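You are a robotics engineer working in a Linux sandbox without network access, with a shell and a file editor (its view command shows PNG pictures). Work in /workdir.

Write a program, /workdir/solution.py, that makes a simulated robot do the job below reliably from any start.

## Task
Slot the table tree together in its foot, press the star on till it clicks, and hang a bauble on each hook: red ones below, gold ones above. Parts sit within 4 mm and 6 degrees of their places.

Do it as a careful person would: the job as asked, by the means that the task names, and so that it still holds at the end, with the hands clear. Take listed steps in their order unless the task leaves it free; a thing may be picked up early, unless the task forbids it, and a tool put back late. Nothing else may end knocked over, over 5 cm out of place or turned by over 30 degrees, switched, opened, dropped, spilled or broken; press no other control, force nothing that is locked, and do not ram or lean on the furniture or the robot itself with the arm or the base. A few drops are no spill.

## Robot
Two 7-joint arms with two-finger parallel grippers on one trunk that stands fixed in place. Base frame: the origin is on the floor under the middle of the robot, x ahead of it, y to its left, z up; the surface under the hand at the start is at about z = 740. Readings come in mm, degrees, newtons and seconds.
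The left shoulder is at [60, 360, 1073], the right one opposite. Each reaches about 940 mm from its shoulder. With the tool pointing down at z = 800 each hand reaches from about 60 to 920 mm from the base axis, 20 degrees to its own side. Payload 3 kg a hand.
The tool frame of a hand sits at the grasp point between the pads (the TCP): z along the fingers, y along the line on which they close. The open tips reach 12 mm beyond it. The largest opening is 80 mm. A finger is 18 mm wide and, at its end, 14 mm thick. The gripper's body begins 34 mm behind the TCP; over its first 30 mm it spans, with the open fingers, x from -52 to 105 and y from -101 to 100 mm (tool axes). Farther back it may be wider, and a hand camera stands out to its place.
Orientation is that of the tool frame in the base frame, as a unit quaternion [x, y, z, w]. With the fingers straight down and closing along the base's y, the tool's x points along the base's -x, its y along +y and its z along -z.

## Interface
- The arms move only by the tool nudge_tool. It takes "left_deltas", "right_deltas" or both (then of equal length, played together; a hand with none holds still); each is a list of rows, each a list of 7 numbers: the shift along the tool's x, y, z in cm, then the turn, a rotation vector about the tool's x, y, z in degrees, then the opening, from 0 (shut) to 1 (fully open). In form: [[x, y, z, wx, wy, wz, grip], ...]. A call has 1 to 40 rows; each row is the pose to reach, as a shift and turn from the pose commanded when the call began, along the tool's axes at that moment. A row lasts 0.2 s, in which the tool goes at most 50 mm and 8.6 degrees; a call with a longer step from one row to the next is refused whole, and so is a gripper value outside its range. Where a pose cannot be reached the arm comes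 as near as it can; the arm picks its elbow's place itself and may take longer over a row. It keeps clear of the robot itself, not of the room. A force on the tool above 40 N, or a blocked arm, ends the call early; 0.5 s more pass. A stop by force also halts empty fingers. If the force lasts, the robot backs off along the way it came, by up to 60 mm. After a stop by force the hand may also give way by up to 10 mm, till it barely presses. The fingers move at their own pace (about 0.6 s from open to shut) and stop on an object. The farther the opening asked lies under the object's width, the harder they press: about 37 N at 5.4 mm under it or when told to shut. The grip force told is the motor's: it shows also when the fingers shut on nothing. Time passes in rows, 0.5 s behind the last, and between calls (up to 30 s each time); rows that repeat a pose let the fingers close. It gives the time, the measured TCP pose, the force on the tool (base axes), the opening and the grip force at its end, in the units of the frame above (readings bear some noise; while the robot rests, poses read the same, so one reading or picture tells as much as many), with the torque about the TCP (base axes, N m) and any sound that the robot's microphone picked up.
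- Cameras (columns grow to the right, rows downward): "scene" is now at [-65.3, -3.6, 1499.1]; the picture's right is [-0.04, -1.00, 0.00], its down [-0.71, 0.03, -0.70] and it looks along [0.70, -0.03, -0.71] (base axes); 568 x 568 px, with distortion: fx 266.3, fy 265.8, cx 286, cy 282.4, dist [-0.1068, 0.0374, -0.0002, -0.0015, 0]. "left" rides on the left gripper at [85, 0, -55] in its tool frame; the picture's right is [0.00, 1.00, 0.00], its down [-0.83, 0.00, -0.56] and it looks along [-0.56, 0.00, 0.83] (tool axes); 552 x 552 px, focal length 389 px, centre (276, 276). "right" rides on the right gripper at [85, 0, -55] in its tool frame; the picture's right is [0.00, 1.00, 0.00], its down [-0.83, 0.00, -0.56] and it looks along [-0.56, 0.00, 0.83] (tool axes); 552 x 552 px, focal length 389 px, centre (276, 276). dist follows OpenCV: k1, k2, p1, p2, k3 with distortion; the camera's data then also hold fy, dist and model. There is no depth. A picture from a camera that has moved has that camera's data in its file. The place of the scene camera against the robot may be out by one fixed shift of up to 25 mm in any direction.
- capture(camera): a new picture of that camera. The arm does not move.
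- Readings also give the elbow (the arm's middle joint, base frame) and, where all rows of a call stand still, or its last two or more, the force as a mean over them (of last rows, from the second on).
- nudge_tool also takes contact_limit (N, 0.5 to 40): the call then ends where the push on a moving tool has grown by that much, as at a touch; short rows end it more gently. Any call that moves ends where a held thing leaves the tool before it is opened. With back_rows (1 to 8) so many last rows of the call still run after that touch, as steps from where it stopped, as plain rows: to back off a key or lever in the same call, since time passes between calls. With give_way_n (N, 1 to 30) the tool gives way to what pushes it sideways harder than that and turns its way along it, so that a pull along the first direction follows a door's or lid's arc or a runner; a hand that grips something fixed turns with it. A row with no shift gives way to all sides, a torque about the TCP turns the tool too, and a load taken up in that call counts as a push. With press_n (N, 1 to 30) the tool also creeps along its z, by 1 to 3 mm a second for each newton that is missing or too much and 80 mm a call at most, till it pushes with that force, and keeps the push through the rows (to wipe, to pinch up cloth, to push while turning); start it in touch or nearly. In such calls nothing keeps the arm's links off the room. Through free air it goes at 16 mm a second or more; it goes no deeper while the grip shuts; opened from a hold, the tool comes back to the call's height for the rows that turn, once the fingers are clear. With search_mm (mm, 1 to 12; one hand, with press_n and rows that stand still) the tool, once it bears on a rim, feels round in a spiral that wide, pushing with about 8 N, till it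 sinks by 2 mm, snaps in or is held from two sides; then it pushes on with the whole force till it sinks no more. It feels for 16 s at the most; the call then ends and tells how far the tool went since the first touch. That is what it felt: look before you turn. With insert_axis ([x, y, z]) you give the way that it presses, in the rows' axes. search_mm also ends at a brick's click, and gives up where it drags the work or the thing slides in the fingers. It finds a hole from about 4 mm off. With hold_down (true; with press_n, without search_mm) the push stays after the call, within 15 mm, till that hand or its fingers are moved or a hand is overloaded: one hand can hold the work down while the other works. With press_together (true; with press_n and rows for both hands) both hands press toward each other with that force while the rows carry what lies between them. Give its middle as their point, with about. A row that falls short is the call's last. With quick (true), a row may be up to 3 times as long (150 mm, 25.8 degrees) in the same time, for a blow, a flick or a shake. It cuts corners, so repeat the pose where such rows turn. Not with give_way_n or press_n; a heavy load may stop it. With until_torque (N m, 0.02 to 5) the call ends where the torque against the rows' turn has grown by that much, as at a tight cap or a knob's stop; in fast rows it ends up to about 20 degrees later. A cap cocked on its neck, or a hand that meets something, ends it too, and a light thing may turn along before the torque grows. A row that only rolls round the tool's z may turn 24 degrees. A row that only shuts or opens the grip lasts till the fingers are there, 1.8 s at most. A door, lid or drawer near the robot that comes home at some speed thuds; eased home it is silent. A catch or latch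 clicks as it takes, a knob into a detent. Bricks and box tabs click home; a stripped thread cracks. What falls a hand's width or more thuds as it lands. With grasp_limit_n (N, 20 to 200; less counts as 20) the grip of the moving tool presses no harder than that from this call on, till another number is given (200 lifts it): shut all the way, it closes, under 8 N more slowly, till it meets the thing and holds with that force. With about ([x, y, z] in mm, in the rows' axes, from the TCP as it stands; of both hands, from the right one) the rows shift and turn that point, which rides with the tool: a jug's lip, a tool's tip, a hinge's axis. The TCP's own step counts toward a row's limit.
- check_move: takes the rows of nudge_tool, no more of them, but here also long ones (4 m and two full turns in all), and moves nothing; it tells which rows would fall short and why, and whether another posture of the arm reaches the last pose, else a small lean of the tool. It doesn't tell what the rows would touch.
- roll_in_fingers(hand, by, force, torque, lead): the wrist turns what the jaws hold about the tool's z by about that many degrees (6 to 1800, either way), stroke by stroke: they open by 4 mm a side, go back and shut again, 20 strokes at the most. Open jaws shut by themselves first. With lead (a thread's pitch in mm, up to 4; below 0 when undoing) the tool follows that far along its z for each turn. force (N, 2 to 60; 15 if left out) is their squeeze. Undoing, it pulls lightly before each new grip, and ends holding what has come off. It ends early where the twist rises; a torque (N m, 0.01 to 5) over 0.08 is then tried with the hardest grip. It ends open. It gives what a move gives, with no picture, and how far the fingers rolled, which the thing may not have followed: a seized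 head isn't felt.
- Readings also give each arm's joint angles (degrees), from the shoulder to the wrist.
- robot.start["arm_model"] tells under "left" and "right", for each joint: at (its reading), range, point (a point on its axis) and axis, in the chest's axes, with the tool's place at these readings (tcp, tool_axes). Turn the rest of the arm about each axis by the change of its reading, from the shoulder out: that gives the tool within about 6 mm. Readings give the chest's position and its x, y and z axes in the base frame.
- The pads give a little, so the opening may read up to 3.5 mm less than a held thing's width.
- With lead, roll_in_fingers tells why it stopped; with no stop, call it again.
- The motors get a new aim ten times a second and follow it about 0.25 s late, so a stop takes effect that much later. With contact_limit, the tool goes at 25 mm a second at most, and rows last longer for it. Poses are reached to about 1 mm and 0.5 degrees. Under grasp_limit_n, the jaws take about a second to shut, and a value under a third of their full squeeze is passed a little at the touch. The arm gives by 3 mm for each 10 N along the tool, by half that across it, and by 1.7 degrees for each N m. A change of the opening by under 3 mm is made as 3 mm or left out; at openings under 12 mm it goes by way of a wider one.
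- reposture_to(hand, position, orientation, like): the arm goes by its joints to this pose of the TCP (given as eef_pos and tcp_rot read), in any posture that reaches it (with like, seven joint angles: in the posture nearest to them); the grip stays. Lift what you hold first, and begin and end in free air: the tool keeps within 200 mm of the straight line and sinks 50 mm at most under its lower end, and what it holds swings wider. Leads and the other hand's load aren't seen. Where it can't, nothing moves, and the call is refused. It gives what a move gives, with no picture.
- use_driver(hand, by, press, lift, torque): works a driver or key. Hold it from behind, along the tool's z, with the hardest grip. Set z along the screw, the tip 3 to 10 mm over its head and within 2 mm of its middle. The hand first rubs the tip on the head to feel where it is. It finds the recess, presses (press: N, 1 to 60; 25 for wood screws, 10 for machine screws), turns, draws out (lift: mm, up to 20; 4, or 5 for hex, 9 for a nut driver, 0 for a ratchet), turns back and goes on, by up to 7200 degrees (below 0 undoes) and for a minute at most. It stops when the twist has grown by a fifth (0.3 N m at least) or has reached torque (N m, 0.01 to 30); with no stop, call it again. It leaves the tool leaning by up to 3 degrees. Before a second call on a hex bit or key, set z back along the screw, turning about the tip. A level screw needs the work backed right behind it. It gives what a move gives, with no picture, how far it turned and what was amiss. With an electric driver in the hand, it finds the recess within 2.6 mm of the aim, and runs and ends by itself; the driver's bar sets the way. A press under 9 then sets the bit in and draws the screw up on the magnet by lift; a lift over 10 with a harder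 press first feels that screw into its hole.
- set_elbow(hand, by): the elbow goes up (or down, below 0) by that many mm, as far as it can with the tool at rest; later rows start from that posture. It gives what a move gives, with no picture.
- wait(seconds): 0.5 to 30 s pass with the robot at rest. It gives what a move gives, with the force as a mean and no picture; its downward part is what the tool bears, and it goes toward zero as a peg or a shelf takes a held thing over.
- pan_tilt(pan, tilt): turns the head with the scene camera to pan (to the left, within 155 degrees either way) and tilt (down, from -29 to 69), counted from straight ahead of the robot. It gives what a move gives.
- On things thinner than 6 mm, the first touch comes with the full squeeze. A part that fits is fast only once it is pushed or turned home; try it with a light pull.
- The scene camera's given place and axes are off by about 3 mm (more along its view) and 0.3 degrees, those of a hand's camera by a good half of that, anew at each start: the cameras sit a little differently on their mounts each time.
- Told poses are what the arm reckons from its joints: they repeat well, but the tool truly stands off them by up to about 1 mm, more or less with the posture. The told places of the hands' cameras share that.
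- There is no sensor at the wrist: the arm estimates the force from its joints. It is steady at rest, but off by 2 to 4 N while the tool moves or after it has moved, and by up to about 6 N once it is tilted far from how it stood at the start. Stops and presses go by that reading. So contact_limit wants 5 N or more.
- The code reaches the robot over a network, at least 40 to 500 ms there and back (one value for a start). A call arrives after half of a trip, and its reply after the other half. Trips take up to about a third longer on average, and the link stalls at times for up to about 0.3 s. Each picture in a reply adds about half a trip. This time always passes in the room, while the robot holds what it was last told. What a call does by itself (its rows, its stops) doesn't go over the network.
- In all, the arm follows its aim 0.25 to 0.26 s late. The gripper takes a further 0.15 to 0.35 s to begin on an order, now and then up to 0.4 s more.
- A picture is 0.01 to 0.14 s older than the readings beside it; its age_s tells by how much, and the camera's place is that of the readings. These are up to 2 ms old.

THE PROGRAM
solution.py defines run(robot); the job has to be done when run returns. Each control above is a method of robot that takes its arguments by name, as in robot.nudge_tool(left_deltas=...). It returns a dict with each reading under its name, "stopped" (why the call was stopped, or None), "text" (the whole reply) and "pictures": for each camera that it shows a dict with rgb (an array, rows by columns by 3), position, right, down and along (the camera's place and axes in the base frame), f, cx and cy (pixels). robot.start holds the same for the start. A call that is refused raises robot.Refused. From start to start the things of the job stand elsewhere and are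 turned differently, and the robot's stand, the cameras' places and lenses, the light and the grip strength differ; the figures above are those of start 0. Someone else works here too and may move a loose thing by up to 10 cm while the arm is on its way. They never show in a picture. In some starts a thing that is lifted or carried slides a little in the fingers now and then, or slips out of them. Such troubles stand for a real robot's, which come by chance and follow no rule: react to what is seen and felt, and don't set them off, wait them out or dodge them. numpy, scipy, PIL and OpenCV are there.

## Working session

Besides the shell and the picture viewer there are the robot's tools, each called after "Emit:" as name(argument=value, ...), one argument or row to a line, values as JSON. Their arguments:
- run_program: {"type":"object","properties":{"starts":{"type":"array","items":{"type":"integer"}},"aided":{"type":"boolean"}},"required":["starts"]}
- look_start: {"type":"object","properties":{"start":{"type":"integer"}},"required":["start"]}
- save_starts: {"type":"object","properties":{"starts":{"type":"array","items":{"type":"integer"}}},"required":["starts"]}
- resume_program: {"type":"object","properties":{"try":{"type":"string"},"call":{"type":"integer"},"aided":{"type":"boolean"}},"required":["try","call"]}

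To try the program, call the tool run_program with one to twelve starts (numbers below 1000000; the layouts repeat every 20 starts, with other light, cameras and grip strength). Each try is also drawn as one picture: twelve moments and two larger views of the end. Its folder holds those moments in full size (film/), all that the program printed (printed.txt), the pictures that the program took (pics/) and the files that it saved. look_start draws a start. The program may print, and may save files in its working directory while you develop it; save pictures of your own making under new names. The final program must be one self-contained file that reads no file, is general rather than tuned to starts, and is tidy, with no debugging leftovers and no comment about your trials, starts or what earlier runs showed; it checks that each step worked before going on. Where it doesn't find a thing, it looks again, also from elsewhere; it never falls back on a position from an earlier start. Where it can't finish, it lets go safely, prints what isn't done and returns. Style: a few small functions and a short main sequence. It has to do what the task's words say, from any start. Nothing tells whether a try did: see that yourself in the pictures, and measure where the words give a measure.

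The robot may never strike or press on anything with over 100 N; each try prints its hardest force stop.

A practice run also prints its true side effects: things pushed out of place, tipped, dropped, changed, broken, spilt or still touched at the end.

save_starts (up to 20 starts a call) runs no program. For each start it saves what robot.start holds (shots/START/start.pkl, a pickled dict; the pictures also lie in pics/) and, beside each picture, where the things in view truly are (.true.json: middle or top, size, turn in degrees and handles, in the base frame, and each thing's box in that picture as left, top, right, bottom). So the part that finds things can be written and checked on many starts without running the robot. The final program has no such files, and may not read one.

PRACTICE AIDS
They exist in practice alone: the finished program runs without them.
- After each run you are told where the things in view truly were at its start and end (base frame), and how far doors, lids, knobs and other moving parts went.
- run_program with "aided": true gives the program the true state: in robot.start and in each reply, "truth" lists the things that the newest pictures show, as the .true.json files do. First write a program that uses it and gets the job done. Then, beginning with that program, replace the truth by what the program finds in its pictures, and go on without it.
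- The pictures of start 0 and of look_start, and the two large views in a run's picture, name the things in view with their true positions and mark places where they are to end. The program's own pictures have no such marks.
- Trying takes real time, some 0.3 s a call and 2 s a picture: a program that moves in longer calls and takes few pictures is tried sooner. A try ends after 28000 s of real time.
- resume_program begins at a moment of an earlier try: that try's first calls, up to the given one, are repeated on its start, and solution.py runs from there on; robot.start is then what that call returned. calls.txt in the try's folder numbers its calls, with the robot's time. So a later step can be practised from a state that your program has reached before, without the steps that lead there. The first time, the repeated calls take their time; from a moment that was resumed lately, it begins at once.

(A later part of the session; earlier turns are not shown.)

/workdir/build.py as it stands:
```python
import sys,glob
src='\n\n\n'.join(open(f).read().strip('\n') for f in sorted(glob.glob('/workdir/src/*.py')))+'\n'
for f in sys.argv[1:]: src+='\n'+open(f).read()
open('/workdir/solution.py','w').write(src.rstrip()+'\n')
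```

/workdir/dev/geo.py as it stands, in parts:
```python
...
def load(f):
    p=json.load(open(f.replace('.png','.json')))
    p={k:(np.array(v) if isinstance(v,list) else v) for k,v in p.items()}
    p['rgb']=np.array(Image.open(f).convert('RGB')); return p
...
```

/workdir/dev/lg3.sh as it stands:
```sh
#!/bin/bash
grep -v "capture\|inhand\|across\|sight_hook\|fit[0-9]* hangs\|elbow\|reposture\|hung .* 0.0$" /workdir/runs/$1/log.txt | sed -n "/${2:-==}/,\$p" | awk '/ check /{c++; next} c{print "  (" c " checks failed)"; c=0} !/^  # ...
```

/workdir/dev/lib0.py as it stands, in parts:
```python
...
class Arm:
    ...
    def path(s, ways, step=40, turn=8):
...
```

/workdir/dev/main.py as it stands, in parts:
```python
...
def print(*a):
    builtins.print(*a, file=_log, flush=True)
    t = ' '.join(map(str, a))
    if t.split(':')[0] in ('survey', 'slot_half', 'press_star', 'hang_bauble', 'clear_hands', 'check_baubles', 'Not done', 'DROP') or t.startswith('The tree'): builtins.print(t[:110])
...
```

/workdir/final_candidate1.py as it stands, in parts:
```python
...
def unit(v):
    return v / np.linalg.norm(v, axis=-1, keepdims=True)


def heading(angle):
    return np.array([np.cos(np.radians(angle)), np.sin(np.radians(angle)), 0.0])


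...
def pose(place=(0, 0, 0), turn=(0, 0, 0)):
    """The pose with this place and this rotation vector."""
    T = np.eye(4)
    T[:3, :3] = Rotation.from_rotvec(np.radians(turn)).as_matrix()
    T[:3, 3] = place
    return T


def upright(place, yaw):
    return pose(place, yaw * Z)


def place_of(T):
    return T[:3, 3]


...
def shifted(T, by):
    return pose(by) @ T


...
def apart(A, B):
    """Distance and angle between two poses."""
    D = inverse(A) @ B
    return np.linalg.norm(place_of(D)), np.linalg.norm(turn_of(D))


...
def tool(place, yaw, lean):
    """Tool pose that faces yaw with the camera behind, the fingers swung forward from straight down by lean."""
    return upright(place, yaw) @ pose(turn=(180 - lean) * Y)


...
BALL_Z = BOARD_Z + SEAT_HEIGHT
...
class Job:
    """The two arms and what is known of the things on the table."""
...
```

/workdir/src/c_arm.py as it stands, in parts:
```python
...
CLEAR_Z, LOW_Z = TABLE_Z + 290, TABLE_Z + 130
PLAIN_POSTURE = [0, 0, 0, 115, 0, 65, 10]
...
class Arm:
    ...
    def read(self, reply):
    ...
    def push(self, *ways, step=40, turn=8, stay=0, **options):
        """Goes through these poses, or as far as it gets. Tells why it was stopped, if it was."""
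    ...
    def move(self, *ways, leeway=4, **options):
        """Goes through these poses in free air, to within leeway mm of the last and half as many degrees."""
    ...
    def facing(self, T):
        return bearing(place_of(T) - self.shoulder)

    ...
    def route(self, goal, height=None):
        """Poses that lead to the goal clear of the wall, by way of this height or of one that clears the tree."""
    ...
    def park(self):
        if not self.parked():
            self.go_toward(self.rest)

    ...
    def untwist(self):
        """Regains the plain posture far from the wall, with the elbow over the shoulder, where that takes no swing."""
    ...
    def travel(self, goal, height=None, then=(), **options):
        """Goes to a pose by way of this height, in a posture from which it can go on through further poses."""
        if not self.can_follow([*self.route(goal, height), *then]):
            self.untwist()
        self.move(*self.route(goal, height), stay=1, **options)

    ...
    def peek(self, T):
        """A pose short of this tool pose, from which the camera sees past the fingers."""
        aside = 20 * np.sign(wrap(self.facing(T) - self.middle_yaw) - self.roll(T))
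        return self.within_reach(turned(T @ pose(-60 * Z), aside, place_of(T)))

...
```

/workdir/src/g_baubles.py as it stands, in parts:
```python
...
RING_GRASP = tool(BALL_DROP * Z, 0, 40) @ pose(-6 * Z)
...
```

```bash
cd /workdir && for s in 27 21 22; do echo "--- $s"; grep -n "== hang\|== check\|hang_bauble:\|DROP\|check_baubles:" runs/057_start$s/log.txt | cut -c1-110 | uniq -f1 -c | sed 's/  */ /g' | head -50; done
```

```text
--- 27
 1 192:== hang_bauble ['far', 'red'] call 191 t 339.1
 1 233:DROP: hang_bauble call 233 from [ 469.2 -183.5 827.3]
 1 237:hang_bauble: the held thing left the tool
 1 294:== hang_bauble ['far', 'gold'] call 298 t 532.9
 1 333:== hang_bauble ['left', 'red'] call 335 t 592.7
 1 388:== hang_bauble ['left', 'gold'] call 389 t 683.0
 1 428:== hang_bauble ['near', 'red'] call 427 t 742.3
 1 472:hang_bauble: the right hand fell short by 58 mm, 1 degrees
 3 514:hang_bauble: it found no way there; nothing moved
 1 529:== hang_bauble ['near', 'gold'] call 539 t 948.3
 4 536:hang_bauble: it found no way there; nothing moved
 1 558:== check_baubles [] call 567 t 996.4
 4 565:check_baubles: it found no way there; nothing moved
 1 587:== hang_bauble ['near', 'red'] call 595 t 1043.6
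 1 594:hang_bauble: it found no way there; nothing moved
 1 597:hang_bauble: stopped in row 14 (right hand): the held thing left the tool; the commanded pose is now the m
 2 704:hang_bauble: something is in the way of the hand
 1 751:== hang_bauble ['near', 'gold'] call 779 t 1398.1
 1 795:hang_bauble: the right hand fell short by 35 mm, 28 degrees
 1 843:DROP: hang_bauble call 884 from [ 579.3 -106.2 800.6]
 1 847:hang_bauble: the held thing left the tool
 1 900:== check_baubles [] call 943 t 1686.2
--- 21
 1 229:== hang_bauble ['far', 'red'] call 242 t 380.0
 1 270:DROP: hang_bauble call 284 from [ 442. -176.7 826.2]
 1 274:hang_bauble: the held thing left the tool
 1 321:hang_bauble: stopped in row 9 (right hand): the held thing left the tool; the commanded pose is now the me
 1 366:== hang_bauble ['far', 'gold'] call 389 t 596.5
 1 405:== hang_bauble ['left', 'red'] call 426 t 645.8
 1 411:hang_bauble: it found no way there; nothing moved
 1 516:DROP: hang_bauble call 547 from [ 441.9 -177. 813. ]
 1 520:hang_bauble: the held thing left the tool
 2 583:hang_bauble: the red bauble is nowhere to be seen
 1 623:== hang_bauble ['left', 'gold'] call 663 t 994.6
 1 659:hang_bauble: stopped in row 5 (right hand): the held thing left the tool; the commanded pose is now the me
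 1 726:== hang_bauble ['near', 'red'] call 777 t 1155.3
 1 754:hang_bauble: the red bauble is nowhere to be seen
 1 821:== hang_bauble ['near', 'gold'] call 874 t 1287.7
 1 880:== check_baubles [] call 935 t 1377.2
 1 895:== hang_bauble ['left', 'red'] call 946 t 1394.3
 4 923:hang_bauble: the red bauble is nowhere to be seen
 1 1035:== check_baubles [] call 1097 t 1571.0
--- 22
 1 174:== hang_bauble ['far', 'red'] call 174 t 285.5
 1 247:DROP: hang_bauble call 251 from [548.4 -97.3 853.8]
 1 251:hang_bauble: the held thing left the tool
 1 296:== hang_bauble ['far', 'gold'] call 300 t 484.0
 1 334:== hang_bauble ['left', 'red'] call 336 t 539.3
 1 403:DROP: hang_bauble call 409 from [634.1 -64.5 791.2]
 1 407:hang_bauble: the held thing left the tool
 1 476:== hang_bauble ['left', 'gold'] call 486 t 794.7
 1 513:== hang_bauble ['near', 'red'] call 521 t 845.0
 1 541:hang_bauble: the hand has no room to pick it up
 2 576:hang_bauble: the bauble is no longer where it was seen
 1 646:hang_bauble: the hand has no room to pick it up
 1 647:== hang_bauble ['near', 'gold'] call 670 t 1068.9
 1 707:== check_baubles [] call 733 t 1163.6
 1 722:== hang_bauble ['near', 'red'] call 744 t 1181.7
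 1 805:== check_baubles [] call 833 t 1338.5
```

```bash
cd /workdir && f(){ sed -n "$2" runs/057_start$1/log.txt | grep -v capture | sed 's/F=[^]]*]//; s/  */ /g; s/row [0-9, ]* (/(/; s/(1 is at the shoulder)//; s/\.[0-9]\([] ,]\)/\1/g' | cut -c1-170; }; f 27 '450,515p'; echo; f 27 '680,705p'; echo;  f 27 '780,796p'
```

```text
 #453 t=786 r 3 p=[443, -84, 793] w=42 q=[-17, 30, 46, 142, 37, 14, 62] 
 #454 t=789 r 9 {'contact_limit': 10} p=[443, -84, 757] w=42 q=[-14, 37, 43, 140, 35, 10, 60] 
 #455 GRIP right w=24 t=791 p=[443, -84, 757]
 #455 t=791 r 4 p=[443, -84, 757] w=24 q=[-14, 37, 43, 140, 35, 10, 60] 
 #456 t=793 r 5 p=[443, -85, 816] w=24 q=[-18, 25, 48, 143, 38, 18, 62] 
 #458 t=801 r 33 p=[468, -179, 810] w=24 q=[-5, 32, 40, 127, -55, 71, -15] 
 #459 t=806 r 21 {'contact_limit': 6} p=[468, -180, 771] w=24 q=[-2, 37, 36, 126, -59, 70, -12] stopped in (right hand): the force on the tool changed by as much as was a
 #460 t=808 r 4 p=[468, -180, 771] w=40 q=[-2, 37, 36, 126, -59, 70, -12] 
 #461 t=809 r 4 p=[467, -150, 805] w=40 q=[-1, 34, 39, 124, -54, 73, -14] 
 #463 t=815 r 23 p=[440, -147, 958] w=79 q=[-16, -15, 47, 150, 14, 38, 25] 
 #466 t=820 r 13 p=[480, -242, 959] w=79 q=[-8, -11, 24, 150, 11, 38, -43] 
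 spot_baubles r[ 469. -184. 767.]y-74t92 g[ 579. -106. 767.]y58t1
 #469 t=825 r 11 p=[444, -189, 858] w=79 q=[-11, 4, 34, 154, -11, 20, 38] 
 #472 t=829 r 11 p=[452, -208, 859] w=79 q=[-14, 4, 34, 155, 0, 19, -31] 
 spot_baubles r[ 469. -184. 767.]y-80t95 g[ 580. -105. 766.]y-155t46
 #477 t=841 r 40 p=[443, -210, 880] w=41 q=[126, -21, -118, 170, -12, -33, -209] 
 #478 t=842 r 4 p=[443, -211, 877] w=41 q=[127, -21, -119, 170, -12, -33, -209] 
 #479 t=843 r 3 p=[443, -212, 873] w=41 q=[128, -22, -120, 170, -12, -32, -210] 
hang_bauble: the right hand fell short by 58 mm, 1 degrees
 #481 t=847 r 4 p=[443, -212, 873] w=41 q=[128, -22, -120, 170, -12, -32, -210] 
 #482 t=848 r 2 p=[433, -221, 890] w=41 q=[119, -15, -116, 172, -26, -31, -198] 
 #483 check right hand would fall short: (row 30: the arm would meet the robot's body; short by 3 mm and 246 degrees; another posture of the arm reaches the last pose)
 #484 t=852 r 12 p=[393, -298, 1048] w=41 q=[47, -78, -63, 174, -61, 42, -182] 
 #485 check right hand would fall short: (row 28: joint 2, 7 at its end ; short by 3 mm and 114 degrees; another posture of the arm reaches the last pose)
 #486 t=856 r 11 p=[490, -21, 1079] w=41 q=[101, -24, -68, 142, -58, 15, -143] 
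 #487 elbow right 858 [60, -12, -23, 146, -4, 6, -182] None
 #488 elbow right 860 [60, -12, -23, 146, -4, 6, -182] None
 #489 reposture right 866 [39, -0, -0, 117, -0, 62, 18] None
 #491 t=870 r 11 p=[369, -309, 1049] w=41 q=[20, -50, -11, 166, -13, 54, 19] 
 #493 t=874 r 12 p=[589, -153, 1021] w=79 q=[54, 1, -35, 130, 24, 36, -59] 
 #496 t=878 r 11 p=[496, 1, 1020] w=79 q=[58, 0, -16, 131, -24, 35, 59] 
 fit_halves 0.70 four [676 2 747] yaw -71 tilt [ 0 -0] two [677 3 746] yaw -162 tilt [-0. 0.]
 fit49 hangs red n=1 share=0.00 [700 -69 787] yaw 108 tilt [-0 0]
 #500 t=882 r 9 p=[441, -147, 958] w=79 q=[56, -11, -27, 149, -11, 38, 44] 
 #503 t=887 r 13 p=[480, -241, 959] w=79 q=[66, -16, -52, 149, -17, 39, -23] 
 spot_baubles r[ 469. -184. 768.]y-70t93 g[ 578. -107. 768.]y-124t1
 #506 t=892 r 11 p=[443, -189, 859] w=79 q=[65, 4, -40, 155, 0, 19, 31] 
 #509 t=896 r 11 p=[451, -209, 859] w=79 q=[59, 4, -37, 154, 12, 20, -39] 
 spot_baubles r[ 469. -184. 767.]y-64t95 g[ 580. -105. 766.]y29t44
 #514 t=907 r 40 p=[443, -211, 880] w=41 q=[96, -53, -104, 155, -132, 19, -117] 
 #515 t=909 r 4 p=[437, -212, 815] w=41 q=[101, -63, -116, 152, -144, 25, -116] 
 fit50 take red n=1 share=0.89 [ 468 -183 767. ] yaw -63 tilt [104 -40]
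 #517 t=911 r 4 p=[467, -187, 805] w=41 q=[120, -56, -126, 138, -134, 3, -132] 
 #518 t=914 r 9 {'contact_limit': 10} p=[468, -186, 771] w=41 q=[120, -63, -128, 136, -139, 7, -133] 
 #519 GRIP right w=24 t=916 p=[467, -187, 771]
 #519 t=916 r 4 p=[467, -187, 771] w=24 q=[120, -63, -128, 136, -139, 7, -133] 
 #520 t=918 r 5 p=[467, -186, 830] w=24 q=[119, -51, -124, 140, -131, 1, -131] 
 #521 check right hand would fall short: (row 28: joint 1, 5, 7 at its end ; short by 1 mm and 37 degrees; another posture of the arm reaches the last pose)
 #522 check right hand would fall short: (row 31: joint 2, 7 at its end ; short by 2 mm and 132 degrees; another posture of the arm reaches the last pose)
 #523 t=922 r 11 p=[490, -20, 1080] w=24 q=[156, -12, -124, 110, -159, -31, -49] 
 #524 elbow right 923 [156, -12, -124, 109, -159, -31, -49] None
 #525 elbow right 924 [156, -12, -124, 109, -159, -31, -49] None
hang_bauble: it found no way there; nothing moved
 #527 check right hand would fall short: (row 5: joint 1, 5, 6 at its end (1 is at the

 fit_halves 0.79 four [677 3 747] yaw -113 tilt [ 0 -0. ] two [677 3 746] yaw 155 tilt [0 0]
 #702 t=1251 r 10 p=[448, -181, 866] w=79 q=[56, 3, -31, 154, -1, 21, 31] 
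 #705 t=1255 r 11 p=[457, -200, 867] w=79 q=[50, 3, -27, 153, 9, 21, -36] 
 spot_baubles r[ 470. -184. 767.]y29t11 g[ 579. -106. 767.]y-122t3
 #708 t=1260 r 10 p=[439, -183, 847] w=33 q=[99, 34, -76, 162, -44, -27, 69] 
 #710 t=1265 r 11 p=[489, -19, 1079] w=33 q=[122, 33, -96, 116, 35, 72, -6] 
 #711 elbow right 1267 [130, 6, -94, 118, 6, 63, 14] None
 #712 elbow right 1268 [130, 6, -94, 118, 6, 63, 14] None
 #713 reposture right 1272 [59, -0, -21, 117, 0, 62, 18] None
 #715 t=1277 r 14 p=[440, -183, 847] w=33 q=[138, -22, -120, 166, 4, -22, -48] 
 #716 t=1279 r 7 p=[439, -184, 848] w=33 q=[164, -20, -129, 163, 40, -33, -37] 
 #717 check right hand would fall short: (row 6: joint 5, 6 at its end ; short by 13 mm and 3 degrees; another posture of the arm reaches the last pose)
 #718 t=1283 r 11 p=[460, -115, 1050] w=33 q=[56, -2, -17, 122, 160, -33, -152] 
 #719 elbow right 1284 [56, -2, -17, 122, 160, -33, -152] None
 #720 elbow right 1286 [56, -2, -17, 122, 160, -33, -152] None
 #721 reposture right 1291 [49, -0, -11, 117, -0, 62, 18] None
 #723 t=1297 r 16 p=[439, -182, 846] w=33 q=[-67, -29, 105, 157, -13, 11, 88] 
 #724 t=1299 r 7 p=[439, -183, 847] w=33 q=[-82, -30, 107, 163, -34, -25, 59] 
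 fit55 take red n=1 share=0.79 [ 469 -183 767] yaw 29 tilt [-3 10]
 #726 t=1301 r 3 p=[469, -181, 830] w=33 q=[-117, -26, 134, 158, -34, -33, 28] 
 #727 t=1304 r 9 {'contact_limit': 10} p=[470, -181, 802] w=33 q=[-143, -25, 164, 158, -12, -33, 6] 
hang_bauble: something is in the way of the hand
 #729 t=1307 r 4 p=[470, -181, 802] w=33 q=[-143, -25, 164, 158, -12, -33, 6] 

 #814 t=1452 r 12 p=[490, -18, 1079] w=33 q=[-69, 1, 107, 118, -1, 63, 19] 
 #815 elbow right 1453 [-69, 1, 107, 118, -1, 62, 20] None
 #816 elbow right 1455 [-69, 1, 107, 118, -1, 62, 20] None
 #817 reposture right 1458 [-72, 0, 111, 117, -0, 63, 18] None
 #819 t=1463 r 17 p=[548, -132, 841] w=33 q=[-53, 56, 62, 136, -37, 12, -54] 
 #820 t=1465 r 7 p=[548, -133, 842] w=33 q=[-12, 31, 33, 147, -1, -29, -25] 
 #822 t=1469 r 12 p=[490, -18, 1079] w=33 q=[-65, -1, 104, 117, 1, 63, 18] 
 #823 elbow right 1470 [-65, 0, 104, 117, 1, 63, 18] None
 #824 elbow right 1471 [-65, 0, 104, 117, 1, 63, 18] None
 #825 reposture right 1475 [-73, 0, 112, 117, -1, 62, 19] None
 #827 t=1479 r 14 p=[548, -132, 841] w=33 q=[-89, -52, 109, 138, -57, -24, 111] 
 #828 t=1481 r 7 p=[548, -132, 843] w=33 q=[-143, -27, 164, 146, -16, -32, 15] 
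 fit59 take gold n=1 share=0.81 [ 579 -106 766] yaw 59 tilt [0 1. ]
 #830 t=1483 r 4 p=[551, -130, 840] w=33 q=[-146, -28, 165, 145, -24, -33, 16] 
hang_bauble: the right hand fell short by 35 mm, 28 degrees
 #832 t=1487 r 4 p=[551, -129, 841] w=33 q=[-146, -28, 165, 145, -24, -33, 16] 
```

```bash
cd /workdir && cat > dev/flip.py <<'EOF'
import re,glob,collections
rows=[]
for f in sorted(glob.glob('runs/0[2-5]*/log.txt')):
    L=open(f).read().split('\n'); 
    if int(f[5:8])<24: continue
    last=None; sb=None
    for i,l in enumerate(L):
        m=re.search(r'#\d+ t=\S+ r .*p=\[([^]]*)\].* w=(\S+) q=\[([^]]*)\]',l)
        if m:
            q=eval(m.group(3)); w=float(m.group(2)); p=eval(m.group(1))
            if sb is not None and 33<w<35.5 and p[2]<870:
                rows.append((f[5:16],sb,q,p)); sb=None
            elif w<79: sb=None
            last=q
        if l.startswith('  spot_baubles'): sb=last
ok=[r for r in rows if r[2][5]>-20]
print(len(rows),len(ok))
for r in rows:
    if r[2][5]<=-20: print(r[0],r[1],r[2],[round(x) for x in r[3]])
import numpy as np
print(np.histogram([r[2][4] for r in ok],bins=range(-180,181,30))[0]); print(np.histogram([r[2][5] for r in ok],bins=range(-20,61,10))[0])
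for r in ok[::9]: print('ok',r[0],r[1],r[2],[round(x) for x in r[3]])
EOF
python dev/flip.py
```

```text
230 208
034_start33 (34, -15, -1, 147, 0, 48, 0) (-26, 40, 55, 149, 18, -33, -54) [511, -104, 840]
034_start33 (34, -15, -1, 147, 0, 47, 0) (-25, 39, 53, 149, 17, -33, -52) [511, -104, 839]
034_start33 (34, -15, 0, 147, 0, 47, 0) (-28, 41, 57, 149, 21, -33, -58) [512, -105, 840]
050_start24 (0, 16, 18, 134, -6, 28, -25) (66, 31, -39, 152, 3, -31, 31) [537, -179, 841]
050_start25 (52, 17, -15, 131, 12, 29, -38) (75, 30, -23, 147, 31, -30, 4) [464, -34, 840]
050_start25 (48, 17, -12, 132, 11, 29, -37) (80, 31, -28, 148, 28, -30, 9) [464, -33, 839]
050_start25 (28, 17, 8, 132, -1, 28, -30) (92, 36, -45, 150, 6, -27, 31) [464, -34, 839]
050_start25 (44, 17, -8, 132, 8, 29, -36) (83, 32, -31, 148, 26, -29, 12) [464, -33, 839]
053_start25 (51, 17, -14, 132, 12, 28, -38) (77, 30, -25, 147, 30, -30, 5) [464, -34, 839]
054_start24 (-7, 26, 25, 121, -15, 34, -20) (64, 37, -44, 140, -14, -26, 45) [592, -156, 840]
054_start24 (50, 27, -31, 120, 26, 36, -47) (18, 31, 15, 136, 43, -33, -23) [591, -155, 841]
054_start24 (35, 24, -16, 121, 16, 33, -41) (29, 30, 2, 138, 36, -29, -12) [593, -156, 841]
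057_start21 (17, 10, 18, 143, -2, 24, -28) (-43, 54, 75, 154, 41, -31, -97) [444, -97, 841]
057_start27 (12, 13, 8, 138, 0, 26, -30) (-44, 42, 61, 154, 19, -33, -62) [520, -188, 841]
057_start27 (50, 3, -27, 153, 9, 21, -36) (99, 34, -76, 162, -44, -27, 69) [440, -183, 848]
057_start27 (4, 2, 18, 154, 2, 21, -32) (89, 21, -59, 166, -8, -24, 32) [440, -184, 847]
057_start27 (3, 20, 21, 128, -11, 31, -22) (-14, 31, 36, 147, 0, -29, -28) [548, -134, 841]
057_start27 (20, 19, 5, 128, 1, 30, -31) (-26, 39, 54, 145, 25, -32, -55) [548, -134, 842]
057_start27 (-13, 24, 37, 128, -22, 32, -14) (-2, 28, 20, 146, -15, -28, -10) [549, -134, 842]
057_start29 (29, 15, 5, 135, 1, 28, -31) (75, 29, -31, 152, 11, -33, 22) [468, -63, 841]
057_start29 (12, 16, 20, 135, -8, 27, -25) (85, 32, -42, 153, 2, -31, 34) [467, -62, 841]
057_start29 (35, 0, -10, 157, 6, 20, -35) (123, -28, -105, 168, 21, -20, -143) [416, -198, 842]
[ 0 56  1  2  4  4  8  5  2  7 95 24]
[ 2  1  3 33 54 45 40 21]
ok 030_start24 (-78, 55, 108, 142, -56, 72, 41) (-72, 56, 74, 155, -142, 49, 104) [479, -210, 838]
ok 031_start2/ (-39, -60, 64, 153, 54, 74, -42) (-54, -56, 102, 163, 142, 49, -100) [420, -204, 840]
ok 032_start26 (128, 56, -105, 138, 57, 74, -42) (101, 51, -68, 138, 129, 46, -105) [538, -113, 839]
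ok 032_start29 (-78, 55, 111, 146, -54, 71, 41) (-49, 49, 69, 142, -134, 40, 104) [505, -110, 841]
ok 034_start31 (-65, 77, 107, 139, -69, 91, 50) (-67, 82, 74, 144, -137, 56, 72) [532, -146, 839]
ok 034_start35 (145, 44, -119, 150, 44, 62, -33) (130, 59, -73, 160, 145, 38, -86) [417, -182, 840]
ok 034_start37 (26, -12, -9, 144, -3, 48, 2) (-1, 21, 11, 132, 81, 31, -134) [580, -230, 840]
ok 038_start30 (119, 35, -81, 146, 62, 42, -73) (132, 52, -69, 151, 146, 20, -80) [400, -120, 841]
ok 038_start33 (91, 34, -61, 128, 50, 42, -64) (86, 28, -50, 137, 134, 26, -129) [508, -102, 841]
ok 039_start22 (5, 8, 20, 146, -2, 23, -29) (-70, 63, 73, 152, -140, 41, 81) [457, -157, 839]
ok 039_start23 (130, -57, -100, 136, -73, 57, 16) (119, -66, -108, 150, -138, 40, 75) [442, -100, 841]
ok 042_start20 (42, -5, -23, 163, 0, 18, -30) (108, -56, -102, 164, -141, 61, 107) [421, -194, 837]
ok 042_start21 (72, 19, -39, 134, 27, 30, -49) (50, 17, -18, 138, 121, 24, -145) [497, -103, 840]
ok 042_start24 (-40, 16, 60, 145, -28, 26, -10) (-59, 42, 74, 152, -136, 40, 116) [456, -158, 840]
ok 050_start20 (39, 1, -24, 156, 6, 20, -35) (38, 5, -24, 155, 142, 23, -158) [448, -268, 839]
ok 050_start22 (-7, 1, 30, 156, 4, 20, -33) (34, 5, -9, 153, 164, 19, -170) [424, -202, 840]
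ok 050_start23 (42, -1, -4, 158, 5, 20, -34) (105, 11, -61, 154, 162, 20, -155) [374, -115, 840]
ok 050_start25 (47, 17, -18, 132, 14, 30, -40) (23, 19, 9, 134, 82, 11, -96) [529, -105, 848]
ok 056_start24 (22, 7, 2, 146, 4, 23, -33) (10, 11, 8, 147, 108, 29, -116) [481, -195, 836]
ok 057_start21 (0, -1, 24, 158, 6, 19, -35) (6, 6, 19, 153, 147, 18, -162) [426, -199, 841]
ok 057_start22 (61, 17, -31, 134, 22, 29, -45) (66, 21, -32, 134, 158, 12, -147) [495, -113, 840]
ok 057_start26 (-109, -20, 143, 132, 27, 32, -49) (-97, -24, 136, 136, 142, 19, -133) [484, -83, 840]
ok 057_start28 (91, 5, -55, 153, 15, 22, -41) (120, 28, -69, 151, 162, 17, -125) [390, -118, 840]
ok 057_start29 (41, 16, -13, 134, 11, 28, -38) (114, 58, -67, 139, 135, 27, -77) [502, -109, 841]
```

```bash
cd /workdir && cat > /tmp/t1.py <<'EOF'
def _run(robot):
    robot.verbose = False
    job = Job(robot); arm = job.right; job.left.park()
    rng = np.random.default_rng(int(robot.start['right_eef_pos'][0] * 10))
    Q = lambda: [round(q) for q in arm.joints]
    for k in range(12):
        p = np.array([rng.uniform(410, 600), rng.uniform(-200, -40), BALL_Z + 30]); yaw = rng.uniform(15, 65)
        by = (0, 60, 130)[k % 3]
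        try:
            arm.opening = 80; arm.untwist()
            arm.travel(tool(p + 100 * Z - 10 * heading(30), arm.facing(pose(p)) + 28, 3.7), leeway=40)
            q0 = Q()
            if by: arm.read(robot.set_elbow(hand='right', by=-by))
            q1 = Q()
            goal = upright(p, yaw) @ RING_GRASP
            arm.move(*arm.route(arm.peek(goal), LOW_Z), stay=1, leeway=40); q2 = Q()
            arm.push(shifted(goal, 35 * Z), step=12); arm.push(goal, step=8, stay=1)
            builtins.print(by, p[:2].round(), round(yaw), q0[4:6], q1, q2[4:6], Q(), np.round(apart(arm.pose, goal)))
        except (Trouble, robot.Refused) as e:
            builtins.print(by, p[:2].round(), round(yaw), Q(), e)
EOF
python build.py dev/log.py dev/main.py /tmp/t1.py
```

```text
(no output)
```

Emit:
run_program(
  starts=[0,2],
  aided=true,
)

```text
start 0: the program ran to its end; ended at 287 s after 130 calls; force stops 0; side effects: none; picture: runs/058_start0/film.png
truly, at the start (base frame, mm): tree foot middle [730.0, -47.0, 750.0], turned -164.0 degrees; four-hook tree half middle [837.0, 201.0, 844.0], turned -131.0 degrees; two-hook tree half middle [791.0, 270.0, 850.0], turned -131.0 degrees; hanging bauble middle [489.0, -111.0, 776.0], turned -122.0 degrees; hanging bauble middle [508.0, -194.0, 776.0], turned -122.0 degrees; hanging bauble middle [457.0, -162.0, 776.0], turned -122.0 degrees; hanging bauble middle [540.0, -143.0, 776.0], turned -122.0 degrees; hanging bauble middle [426.0, -213.0, 776.0], turned -122.0 degrees; hanging bauble middle [477.0, -245.0, 776.0], turned -122.0 degrees; tree star middle [559.0, -226.0, 785.0], turned 148.0 degrees; bauble board middle [508.0, -194.0, 751.0], turned -122.0 degrees
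truly, at the end (base frame, mm): tree foot middle [730.0, -47.0, 750.0], turned -164.0 degrees; four-hook tree half middle [837.0, 201.0, 844.0], turned -131.0 degrees; two-hook tree half middle [791.0, 270.0, 850.0], turned -131.0 degrees; hanging bauble middle [489.0, -111.0, 776.0], turned -122.0 degrees; hanging bauble middle [508.0, -194.0, 776.0], turned -122.0 degrees; hanging bauble middle [457.0, -162.0, 776.0], turned -122.0 degrees; hanging bauble middle [540.0, -143.0, 776.0], turned -122.0 degrees; hanging bauble middle [426.0, -213.0, 776.0], turned -122.0 degrees; hanging bauble middle [477.0, -245.0, 776.0], turned -122.0 degrees; bauble board middle [508.0, -194.0, 751.0], turned -122.0 degrees; tree board middle [818.0, 240.0, 748.0], turned -131.0 degrees
0 [526. -91.] 44 [-3, 31] [13, 12, 16, 134, -3, 31, -26] [133, 25] [104, 54, -67, 138, 133, 45, -104] [1. 0.]
60 [ 542. -101.] 57 [8, 32] [98, 38, -72, 128, 54, 48, -64] [130, 26] [85, 39, -56, 134, 121, 44, -123] [1. 0.]
130 [ 492. -147.] 21 [8, 28] [113, 54, -87, 139, 70, 60, -75] [129, 48] [112, 56, -67, 144, 142, 32, -89] [0. 0.]
0 [412. -97.] 22 [2, 26] [51, -2, -15, 153, 2, 26, -30] [164, 13] [118, 40, -63, 145, 160, 17, -111] [0. 0.]
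60 [ 567. -103.] 31 [18, 35] [94, 41, -70, 124, 55, 51, -64] [130, 14] [98, 55, -63, 131, 134, 36, -95] [1. 0.]
130 [564. -93.] 29 [11, 34] [100, 57, -79, 122, 69, 64, -71] [120, 26] [108, 73, -70, 132, 135, 45, -77] [1. 0.]
0 [ 585. -103.] 19 [7, 35] [34, 18, -8, 124, 7, 35, -34] [40, -32] [22, 34, 11, 137, 25, -32, -16] [1. 0.]
60 [533. -83.] 54 [18, 33] [100, 38, -71, 128, 53, 48, -64] [134, 23] [90, 40, -58, 134, 124, 43, -120] [1. 0.]
130 [ 515. -123.] 42 [4, 30] [109, 56, -84, 133, 71, 62, -74] [132, 35] [110, 65, -72, 144, 136, 54, -97] [1. 0.]
0 [ 579. -193.] 64 [5, 32] [24, 12, -6, 133, 5, 32, -32] [116, 15] [-7, 24, 23, 131, 91, 21, -138] [1. 0.]
60 [ 454. -116.] 25 [1, 27] [-58, 34, 85, 144, -53, 41, 8] [-141, 19] [-57, 57, 71, 150, -141, 45, 99] [0. 0.]
130 [588. -41.] 62 [-27, 41] [-36, 66, 80, 112, -71, 69, 12] [-122, 36] [-44, 75, 64, 119, -106, 22, 23] [0. 0.]

start 2: the program ran to its end; ended at 237 s after 130 calls; force stops 0; side effects: none; picture: runs/058_start2/film.png
truly, at the start (base frame, mm): tree foot middle [706.0, 0.0, 750.0], turned -141.0 degrees; four-hook tree half middle [789.0, 175.0, 844.0], turned -149.0 degrees; two-hook tree half middle [766.0, 255.0, 850.0], turned -149.0 degrees; hanging bauble middle [485.0, -49.0, 776.0], turned -129.0 degrees; hanging bauble middle [493.0, -134.0, 776.0], turned -129.0 degrees; hanging bauble middle [447.0, -96.0, 776.0], turned -129.0 degrees; hanging bauble middle [531.0, -87.0, 776.0], turned -129.0 degrees; hanging bauble middle [408.0, -142.0, 776.0], turned -129.0 degrees; hanging bauble middle [455.0, -180.0, 776.0], turned -129.0 degrees; tree star middle [539.0, -172.0, 785.0], turned 141.0 degrees; bauble board middle [493.0, -134.0, 751.0], turned -129.0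 degrees; tree board middle [782.0, 218.0, 748.0], turned -149.0 degrees
truly, at the end (base frame, mm): tree foot middle [706.0, 0.0, 750.0], turned -141.0 degrees; four-hook tree half middle [789.0, 175.0, 844.0], turned -149.0 degrees; two-hook tree half middle [766.0, 255.0, 850.0], turned -149.0 degrees; hanging bauble middle [485.0, -49.0, 776.0], turned -129.0 degrees; hanging bauble middle [493.0, -134.0, 776.0], turned -129.0 degrees; hanging bauble middle [447.0, -96.0, 776.0], turned -129.0 degrees; hanging bauble middle [531.0, -87.0, 776.0], turned -129.0 degrees; hanging bauble middle [408.0, -142.0, 776.0], turned -129.0 degrees; hanging bauble middle [455.0, -180.0, 776.0], turned -129.0 degrees; tree star middle [539.0, -172.0, 785.0], turned 141.0 degrees; bauble board middle [493.0, -134.0, 751.0], turned -129.0 degrees; tree board middle [782.0, 218.0, 748.0], turned -149.0 degrees
0 [556. -54.] 22 [-6, 35] [14, 18, 17, 125, -6, 35, -24] [6, -28] [30, 34, 10, 136, 28, -33, -15] [1. 0.]
60 [481. -47.] 19 [7, 31] [112, 38, -76, 132, 56, 49, -66] [136, 25] [108, 48, -56, 131, 144, 13, -89] [1. 0.]
130 [447. -92.] 46 [5, 28] [124, 52, -87, 141, 70, 59, -75] [135, 32] [124, 64, -72, 151, 139, 54, -97] [1. 0.]
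0 [ 457. -171.] 49 [2, 26] [42, -2, -18, 153, 2, 26, -30] [163, 14] [83, 20, -54, 150, 133, 33, -142] [1. 0.]
60 [ 435. -130.] 43 [6, 27] [-53, -36, 90, 148, 58, 45, -69] [142, 23] [-61, -50, 108, 154, 140, 46, -109] [1. 0.]
130 [461. -64.] 42 [-2, 29] [-49, 55, 85, 136, -68, 59, 16] [-128, 50] [-48, 59, 67, 142, -140, 33, 85] [1. 0.]
0 [ 516. -189.] 31 [-1, 28] [-8, 5, 27, 144, -1, 28, -28] [-133, 54] [-70, 67, 68, 144, -139, 35, 73] [1. 0.]
60 [517. -97.] 63 [-12, 32] [-47, 40, 76, 132, -54, 47, 8] [-134, 17] [-40, 51, 51, 126, -131, 0, 61] [1. 0.]
130 [ 555. -159.] 41 [-16, 32] [-57, 57, 82, 129, -68, 61, 15] [-131, 41] [-60, 65, 64, 133, -131, 24, 62] [1. 0.]
0 [484. -84.] 53 [-9, 30] [-10, 10, 42, 140, -9, 30, -22] [-133, 41] [-54, 65, 65, 138, -133, 24, 61] [1. 0.]
60 [ 589. -116.] 28 [-24, 37] [-42, 44, 70, 121, -54, 50, 7] [-121, 31] [-38, 49, 54, 125, -135, 22, 96] [1. 0.]
130 [ 548. -136.] 39 [-7, 32] [-54, 57, 82, 129, -68, 61, 15] [-130, 44] [-56, 63, 64, 133, -134, 26, 70] [1. 0.]
```

```bash
cd /workdir && sed -n '400,416p' runs/057_start21/log.txt | grep -v capture | sed 's/F=[^]]*]//; s/  */ /g; s/row [0-9, ]* (/(/; s/(1 is at the shoulder)//; s/\.[0-9]\([] ,]\)/\1/g' | cut -c1-170
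cat > /tmp/t2.py <<'EOF'
def _run(robot):
    job = Job(robot); arm = job.right; arm.opening = 0
    Q = lambda: [round(q) for q in arm.joints]
    builtins.print(Q(), place_of(arm.pose), arm.pose[:3, 2].round(2).tolist())
    for lean in (0, 15, 30, 45, 60, 75):
        T = arm.unbent @ pose(turn=-lean * Y)
        try:
            t = robot.t
            arm.read(robot.reposture_to(hand='right', position=place_of(T).tolist(), like=PLAIN_POSTURE, orientation=Rotation.from_matrix(T[:3, :3]).as_quat().tolist()))
            builtins.print(lean, 'ok', Q(), robot.t - t, T[:3, 2].round(2).tolist()); break
        except robot.Refused as e: builtins.print(lean, e)
    arm.untwist(); builtins.print(Q())
EOF
python build.py dev/log.py dev/main.py /tmp/t2.py
```

```text
 #423 t=642 r 5 p=[637, 3, 874] w=18 q=[51, 46, -12, 84, 144, -23, -116] 
 #424 t=644 r 4 p=[637, 3, 874] w=31 q=[51, 46, -12, 83, 144, -24, -115] 
 #425 t=645 r 6 p=[568, -9, 904] w=31 q=[66, 35, -22, 102, 141, -20, -106] 
 fit40 hangs gold n=1 share=0.50 [640 2 846] yaw 10 tilt [-0 -0]
== hang_bauble ['left', 'red'] call 426 t 645.8
 #427 check right hand would fall short: (row 7: joint 5, 6 at its end ; short by 16 mm and 7 degrees; another posture of the arm reaches the last pose)
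 #428 check right hand would fall short: (row 4: joint 5, 6 at its end ; short by 14 mm and 6 degrees; another posture of the arm reaches the last pose)
 #429 t=648 r 10 p=[516, -16, 1060] w=79 q=[88, 19, -47, 103, 164, -33, -132] 
 #430 elbow right 649 [88, 19, -47, 103, 164, -33, -132] None
 #431 elbow right 650 [88, 19, -47, 103, 164, -33, -132] None
hang_bauble: it found no way there; nothing moved
 #433 t=653 r 4 p=[516, -16, 1060] w=79 q=[88, 19, -47, 103, 164, -33, -132] 
 #434 t=654 r 2 p=[506, -19, 1070] w=79 q=[94, 18, -52, 105, 163, -33, -132] 
 #435 check right hand would fall short: (row 3: joint 5, 6 at its end ; short by 35 mm and 4 degrees; another posture of the arm reaches the last pose)
 #436 t=656 r 13 p=[475, -85, 1066] w=79 q=[120, 0, -70, 125, 131, -33, -104] 
 #437 check right hand would fall short: (row 2: joint 5, 6 at its end ; short by 3 mm and 2 degrees; another posture of the arm reaches the last pose)
```

Emit:
resume_program(
  try="057_start29",
  call=491,
  aided=true,
)

```text
start 29: the program crashed; ended at 771 s after 11 calls; force stops 0; side effects: tree bauble2 is still touched; picture: runs/059_start29/film.png
truly, at the start (base frame, mm): tree foot middle [733.0, 24.0, 750.0], turned -152.0 degrees; four-hook tree half middle [926.0, 101.0, 844.0], turned -127.0 degrees; two-hook tree half middle [875.0, 166.0, 850.0], turned -127.0 degrees; hanging bauble middle [506.0, -48.0, 776.0], turned -141.0 degrees; hanging bauble middle [497.0, -133.0, 776.0], turned -141.0 degrees; hanging bauble middle [459.0, -86.0, 776.0], turned -141.0 degrees; hanging bauble middle [544.0, -95.0, 776.0], turned -141.0 degrees; hanging bauble middle [412.0, -123.0, 776.0], turned -141.0 degrees; hanging bauble middle [450.0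, -170.0, 776.0], turned -141.0 degrees; tree star middle [534.0, -180.0, 785.0], turned 129.0 degrees; bauble board middle [497.0, -133.0, 751.0], turned -141.0 degrees
truly, at the end (base frame, mm): tree foot middle [733.0, 26.0, 750.0], turned 44.0 degrees; four-hook tree half middle [733.0, 26.0, 846.0], turned 44.0 degrees; two-hook tree half middle [741.0, 18.0, 852.0], turned -46.0 degrees; hanging bauble middle [678.0, -28.0, 795.0], turned -136.0 degrees; hanging bauble middle [487.0, -27.0, 1077.0], turned 159.0 degrees; hanging bauble middle [459.0, -86.0, 776.0], turned -142.0 degrees; hanging bauble middle [543.0, -95.0, 776.0], turned -142.0 degrees; hanging bauble middle [691.0, -34.0, 754.0], turned -77.0 degrees; hanging bauble middle [688.0, -18.0, 855.0], turned -136.0 degrees; tree star middle [733.0, 26.0, 975.0], turned -84.0 degrees; bauble board middle [496.0, -133.0, 751.0], turned -142.0 degrees
[153, -18, -118, 107, -164, -33, -51] [ 490.9  -18.4 1077.7] [0.24, 0.6, -0.76]
0 it found no way there; nothing moved
15 it found no way there; nothing moved
30 it found no way there; nothing moved
45 it found no way there; nothing moved
60 it found no way there; nothing moved
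75 it found no way there; nothing moved
Traceback (most recent call last):
  File "solution.py", line 1785, in run
    _run(robot)
    ~~~~^^^^^^^
  File "solution.py", line 1798, in _run
    arm.untwist(); builtins.print(Q())
    ~~~~~~~~~~~^^
  File "solution.py", line 681, in untwist
    stopped = self.read(self.robot.reposture_to(
                        ~~~~~~~~~~~~~~~~~~~~~~~^
  File "solution.py", line 1691, in call
    r = f(**kw); s.n += 1; s.note(r)
Refused: it found no way there; nothing moved
```

```bash
cd /workdir && cat > dev/fk.py <<'EOF'
import pickle, numpy as np, sys
sys.path.insert(0,'/workdir')
exec(open('/workdir/src/a_geometry.py').read())
S = pickle.load(open('/workdir/shots/0/start.pkl','rb'))
M = S['arm_model']
if __name__=='__main__':
    import pprint; pprint.pprint(M['right'], width=200); print([k for k in S if 'chest' in k], M.keys())
EOF
python dev/fk.py
```

```text
{'at': [5.11, -32.5, 5.45, 146.58, 3.2, 65.86, 8.43],
 'axis': [[0.0, 0.0, 1.0], [-0.0891, 0.996, 0.0], [-0.5352, -0.0479, 0.8434], [-0.1686, 0.9844, -0.051], [0.9026, 0.1333, -0.4093], [-0.1462, 0.9893, -0.0001], [-0.0003, -0.0001, -1.0]],
 'point': [[60.0, -360.0, 0.0], [60.0, -360.0, 0.0], [-109.1, -375.1, 266.5], [-40.8, -361.2, 310.6], [338.5, -300.5, 228.6], [338.5, -300.5, 228.6], [425.5, -287.6, 121.6]],
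 'range': [[-164.0, 164.0], [-99.0, 99.0], [-164.0, 164.0], [6.0, 174.0], [-164.0, 164.0], [-33.0, 179.0], [-209.0, 119.0]],
 'slides': [False, False, False, False, False, False, False],
 'tcp': [425.5, -287.6, 21.6],
 'tool_axes': [[-1.0, 0.0005, 0.0003], [0.0005, 1.0, -0.0001], [-0.0003, -0.0001, -1.0]]}
['chest position', 'chest axes'] dict_keys(['left', 'right'])
```

```bash
cd /workdir && cat >> dev/fk.py <<'EOF'
def fk(q, side='right'):
    m = M[side]; T = pose((0,0,1073))
    for a, at, ax, p in zip(q, m['at'], m['axis'], m['point']):
        T = T @ pose(p, (a-at)*unit(np.array(ax))) @ pose(-np.array(p))
    E = pose(m['tcp']); E[:3,:3] = np.array(m['tool_axes']).T
    return T @ E
def dev(a, b):
    a, b = np.array(a,float), np.array(b,float)
    P = np.array([place_of(fk(a+(b-a)*s)) for s in np.linspace(0,1,41)])
    u = P[-1]-P[0]; t = np.clip((P-P[0])@u/(u@u+1e-9),0,1)
    return np.linalg.norm(P-P[0]-t[:,None]*u,axis=1).max().round(), (min(P[0,2],P[-1,2])-P[:,2].min()).round()
EOF
cat > /tmp/a.py <<'EOF'
exec(open('/workdir/dev/fk.py').read().replace("__name__=='__main__'","False"))
import re,glob
goals={'right':[[39,0,0,117,0,62,18],[61,0,-22,118,0,63,18]]}
for a in ([153,-18,-118,107,-164,-33,-51],[88,19,-47,103,164,-33,-132],[61,5,-41,120,-118,-33,-92],[147,-10,-118,115,-146,-26,-67]):
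    print('refused',a,place_of(fk(a)).round(),[dev(a,g) for g in goals['right']])
out=[]
for f in sorted(glob.glob('/workdir/runs/05[0-7]*/log.txt')):
    L=open(f).read().split('\n')
    for i,l in enumerate(L):
        m=re.search(r'reposture (\w+) \S+ (\[.*\])',l)
        if m and m.group(1)=='right' and 'elbow' in L[i-1]:
            a=eval(re.search(r'\[.*\]',L[i-1]).group(0)); b=eval(m.group(2)); t=float(l.split()[3])-float(L[i-1].split()[3])
            out.append((dev(a,b),a,[round(x) for x in b],round(t,1)))
for o in sorted(out,reverse=True)[:14]: print(o)
EOF
python /tmp/a.py | sed 's/np.float64//g'
```

```text
refused [153, -18, -118, 107, -164, -33, -51] [ 486.  -13. 1079.] [((242.0), (0.0)), ((230.0), (0.0))]
refused [88, 19, -47, 103, 164, -33, -132] [ 515.  -17. 1063.] [((166.0), (0.0)), ((167.0), (0.0))]
refused [61, 5, -41, 120, -118, -33, -92] [ 495.  -24. 1086.] [((151.0), (0.0)), ((148.0), (0.0))]
refused [147, -10, -118, 115, -146, -26, -67] [ 489.  -18. 1081.] [((190.0), (0.0)), ((181.0), (0.0))]
(((188.0), (0.0)), [145, -10, -117, 116, -144, -26, -70], [42, 0, -4, 117, 0, 63, 18], 4.9)
(((166.0), (0.0)), [103, 17, -60, 107, 164, -33, -131], [54, 0, -15, 118, 0, 63, 18], 5.6)
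(((163.0), (0.0)), [-42, -25, 56, 136, -117, -33, 118], [6, 0, 32, 118, 0, 63, 18], 4.0)
(((152.0), (0.0)), [71, 4, -48, 120, -125, -30, -79], [31, 0, 7, 118, 0, 63, 18], 4.2)
(((145.0), (0.0)), [65, -2, -26, 122, 159, -33, -150], [29, 0, 9, 117, 0, 63, 18], 5.4)
(((144.0), (0.0)), [56, -2, -17, 122, 160, -33, -152], [50, 0, -12, 118, 0, 63, 18], 5.2)
(((143.0), (0.0)), [-70, -47, 91, 101, 30, 92, 119], [12, 0, 27, 118, 0, 62, 18], 3.4)
(((131.0), (4.0)), [14, 79, 58, 26, 22, 164, -101], [8, 0, 30, 118, 0, 63, 18], 6.7)
(((128.0), (5.0)), [14, 78, 57, 28, 21, 163, -104], [8, 0, 31, 118, 0, 63, 18], 6.5)
(((100.0), (1.0)), [17, 74, 41, 27, 32, 165, -110], [7, 0, 31, 117, 0, 63, 18], 6.5)
(((68.0), (0.0)), [-129, 6, 165, 162, 56, -9, -53], [-16, 0, 55, 117, 0, 63, 18], 5.1)
(((67.0), (0.0)), [-130, 8, 165, 163, 50, -8, -48], [-18, 0, 56, 118, 1, 63, 18], 5.3)
(((32.0), (32.0)), [127, 10, -92, 117, 11, 64, 10], [46, 0, -8, 117, 0, 63, 18], 4.0)
(((31.0), (31.0)), [126, 10, -91, 117, 11, 64, 10], [46, 0, -7, 117, 0, 63, 18], 3.9)
```

```bash
cd /workdir && cat > /tmp/t2.py <<'EOF'
def _run(robot):
    job = Job(robot); arm = job.right; arm.opening = 0 if arm.width < 30 else 80
    Q = lambda: [round(q, 1) for q in arm.joints]
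    builtins.print(Q(), place_of(arm.pose), arm.pose[:3, 2].round(2).tolist())
    for k in range(5):
        T = arm.unbent
        arm.push(arm.pose @ pose(turn=12 * heading(90 - arm.joints[6])), stay=1)
        builtins.print(Q())
        try:
            t = robot.t
            arm.read(robot.reposture_to(hand='right', position=place_of(T).tolist(), like=PLAIN_POSTURE, orientation=Rotation.from_matrix(T[:3, :3]).as_quat().tolist()))
            builtins.print(k, 'ok', Q(), robot.t - t, T[:3, 2].round(2).tolist()); break
        except robot.Refused as e: builtins.print(k, e)
EOF
python build.py dev/log.py dev/main.py /tmp/t2.py
```

```text
(no output)
```

Emit:
resume_program(
  try="057_start29",
  call=491,
  aided=true,
)

```text
start 29: the program ran to its end; ended at 778 s after 8 calls; force stops 0; side effects: tree bauble2 is still touched; picture: runs/060_start29/film.png
truly, at the start (base frame, mm): tree foot middle [733.0, 24.0, 750.0], turned -152.0 degrees; four-hook tree half middle [926.0, 101.0, 844.0], turned -127.0 degrees; two-hook tree half middle [875.0, 166.0, 850.0], turned -127.0 degrees; hanging bauble middle [506.0, -48.0, 776.0], turned -141.0 degrees; hanging bauble middle [497.0, -133.0, 776.0], turned -141.0 degrees; hanging bauble middle [459.0, -86.0, 776.0], turned -141.0 degrees; hanging bauble middle [544.0, -95.0, 776.0], turned -141.0 degrees; hanging bauble middle [412.0, -123.0, 776.0], turned -141.0 degrees; hanging bauble middle [450.0, -170.0, 776.0], turned -141.0 degrees; tree star middle [534.0, -180.0, 785.0], turned 129.0 degrees; bauble board middle [497.0, -133.0, 751.0], turned -141.0 degrees
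truly, at the end (base frame, mm): tree foot middle [733.0, 26.0, 750.0], turned 44.0 degrees; four-hook tree half middle [733.0, 26.0, 846.0], turned 44.0 degrees; two-hook tree half middle [741.0, 18.0, 852.0], turned -46.0 degrees; hanging bauble middle [678.0, -28.0, 795.0], turned -136.0 degrees; hanging bauble middle [497.0, -17.0, 1083.0], turned -69.0 degrees; hanging bauble middle [459.0, -86.0, 776.0], turned -142.0 degrees; hanging bauble middle [543.0, -95.0, 776.0], turned -142.0 degrees; hanging bauble middle [691.0, -34.0, 754.0], turned -77.0 degrees; hanging bauble middle [688.0, -18.0, 855.0], turned -136.0 degrees; tree star middle [733.0, 26.0, 975.0], turned -84.0 degrees; bauble board middle [496.0, -133.0, 751.0], turned -142.0 degrees
[152.9, -18.4, -118.5, 106.7, -164.4, -33.1, -51.1] [ 490.9  -18.4 1077.7] [0.24, 0.6, -0.76]
[130.7, -12.6, -101.5, 119.5, -143.7, -19.0, -71.5]
0 it found no way there; nothing moved
[104.5, -13.0, -73.3, 128.6, -139.4, -3.0, -74.4]
1 it found no way there; nothing moved
[92.6, -15.8, -57.6, 136.2, -136.6, 14.3, -75.6]
2 it found no way there; nothing moved
[90.1, -16.8, -50.1, 141.6, -133.5, 31.9, -74.9]
3 ok [29.0, -0.2, 9.4, 117.4, -0.1, 63.0, 18.3] 5.7000000000000455 [0.0, 0.0, -1.0]
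```

Emit:
resume_program(
  try="057_start21",
  call=431,
  aided=true,
)

```text
start 21: the program ran to its end; ended at 656 s after 2 calls; force stops 0; side effects: tree bauble5 on the floor; picture: runs/061_start21/film.png
truly, at the start (base frame, mm): tree foot middle [702.0, 13.0, 750.0], turned -148.0 degrees; four-hook tree half middle [923.0, 104.0, 844.0], turned -153.0 degrees; two-hook tree half middle [905.0, 185.0, 850.0], turned -153.0 degrees; hanging bauble middle [460.0, -58.0, 776.0], turned -99.0 degrees; hanging bauble middle [510.0, -126.0, 776.0], turned -99.0 degrees; hanging bauble middle [451.0, -117.0, 776.0], turned -99.0 degrees; hanging bauble middle [520.0, -67.0, 776.0], turned -99.0 degrees; hanging bauble middle [442.0, -176.0, 776.0], turned -99.0 degrees; hanging bauble middle [501.0, -185.0, 776.0], turned -99.0 degrees; tree star middle [570.0, -135.0, 785.0], turned 171.0 degrees; bauble board middle [510.0, -126.0, 751.0], turned -99.0 degrees
truly, at the end (base frame, mm): tree foot middle [701.0, 14.0, 750.0], turned 10.0 degrees; four-hook tree half middle [701.0, 14.0, 846.0], turned 10.0 degrees; two-hook tree half middle [703.0, 4.0, 852.0], turned -80.0 degrees; hanging bauble middle [569.0, 90.0, 750.0], turned 37.0 degrees; hanging bauble middle [626.0, 1.0, 795.0], turned -171.0 degrees; hanging bauble middle [640.0, 3.0, 855.0], turned -171.0 degrees; hanging bauble middle [520.0, -67.0, 776.0], turned -99.0 degrees; hanging bauble middle [399.0, -640.0, 9.0], turned -143.0 degrees; hanging bauble middle [502.0, -185.0, 776.0], turned -99.0 degrees; tree star middle [701.0, 15.0, 975.0], turned -123.0 degrees; bauble board middle [511.0, -126.0, 751.0], turned -99.0 degrees
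[87.8, 19.1, -46.7, 103.2, 163.5, -32.6, -132.2] [ 516.1  -16.9 1060.6] [0.62, 0.1, -0.78]
[105.0, 12.6, -59.7, 116.6, 144.2, -17.3, -112.7]
0 ok [41.3, -0.2, -3.1, 117.5, 0.0, 62.8, 18.4] 4.100000000000023 [0.0, 0.0, -1.0]
```

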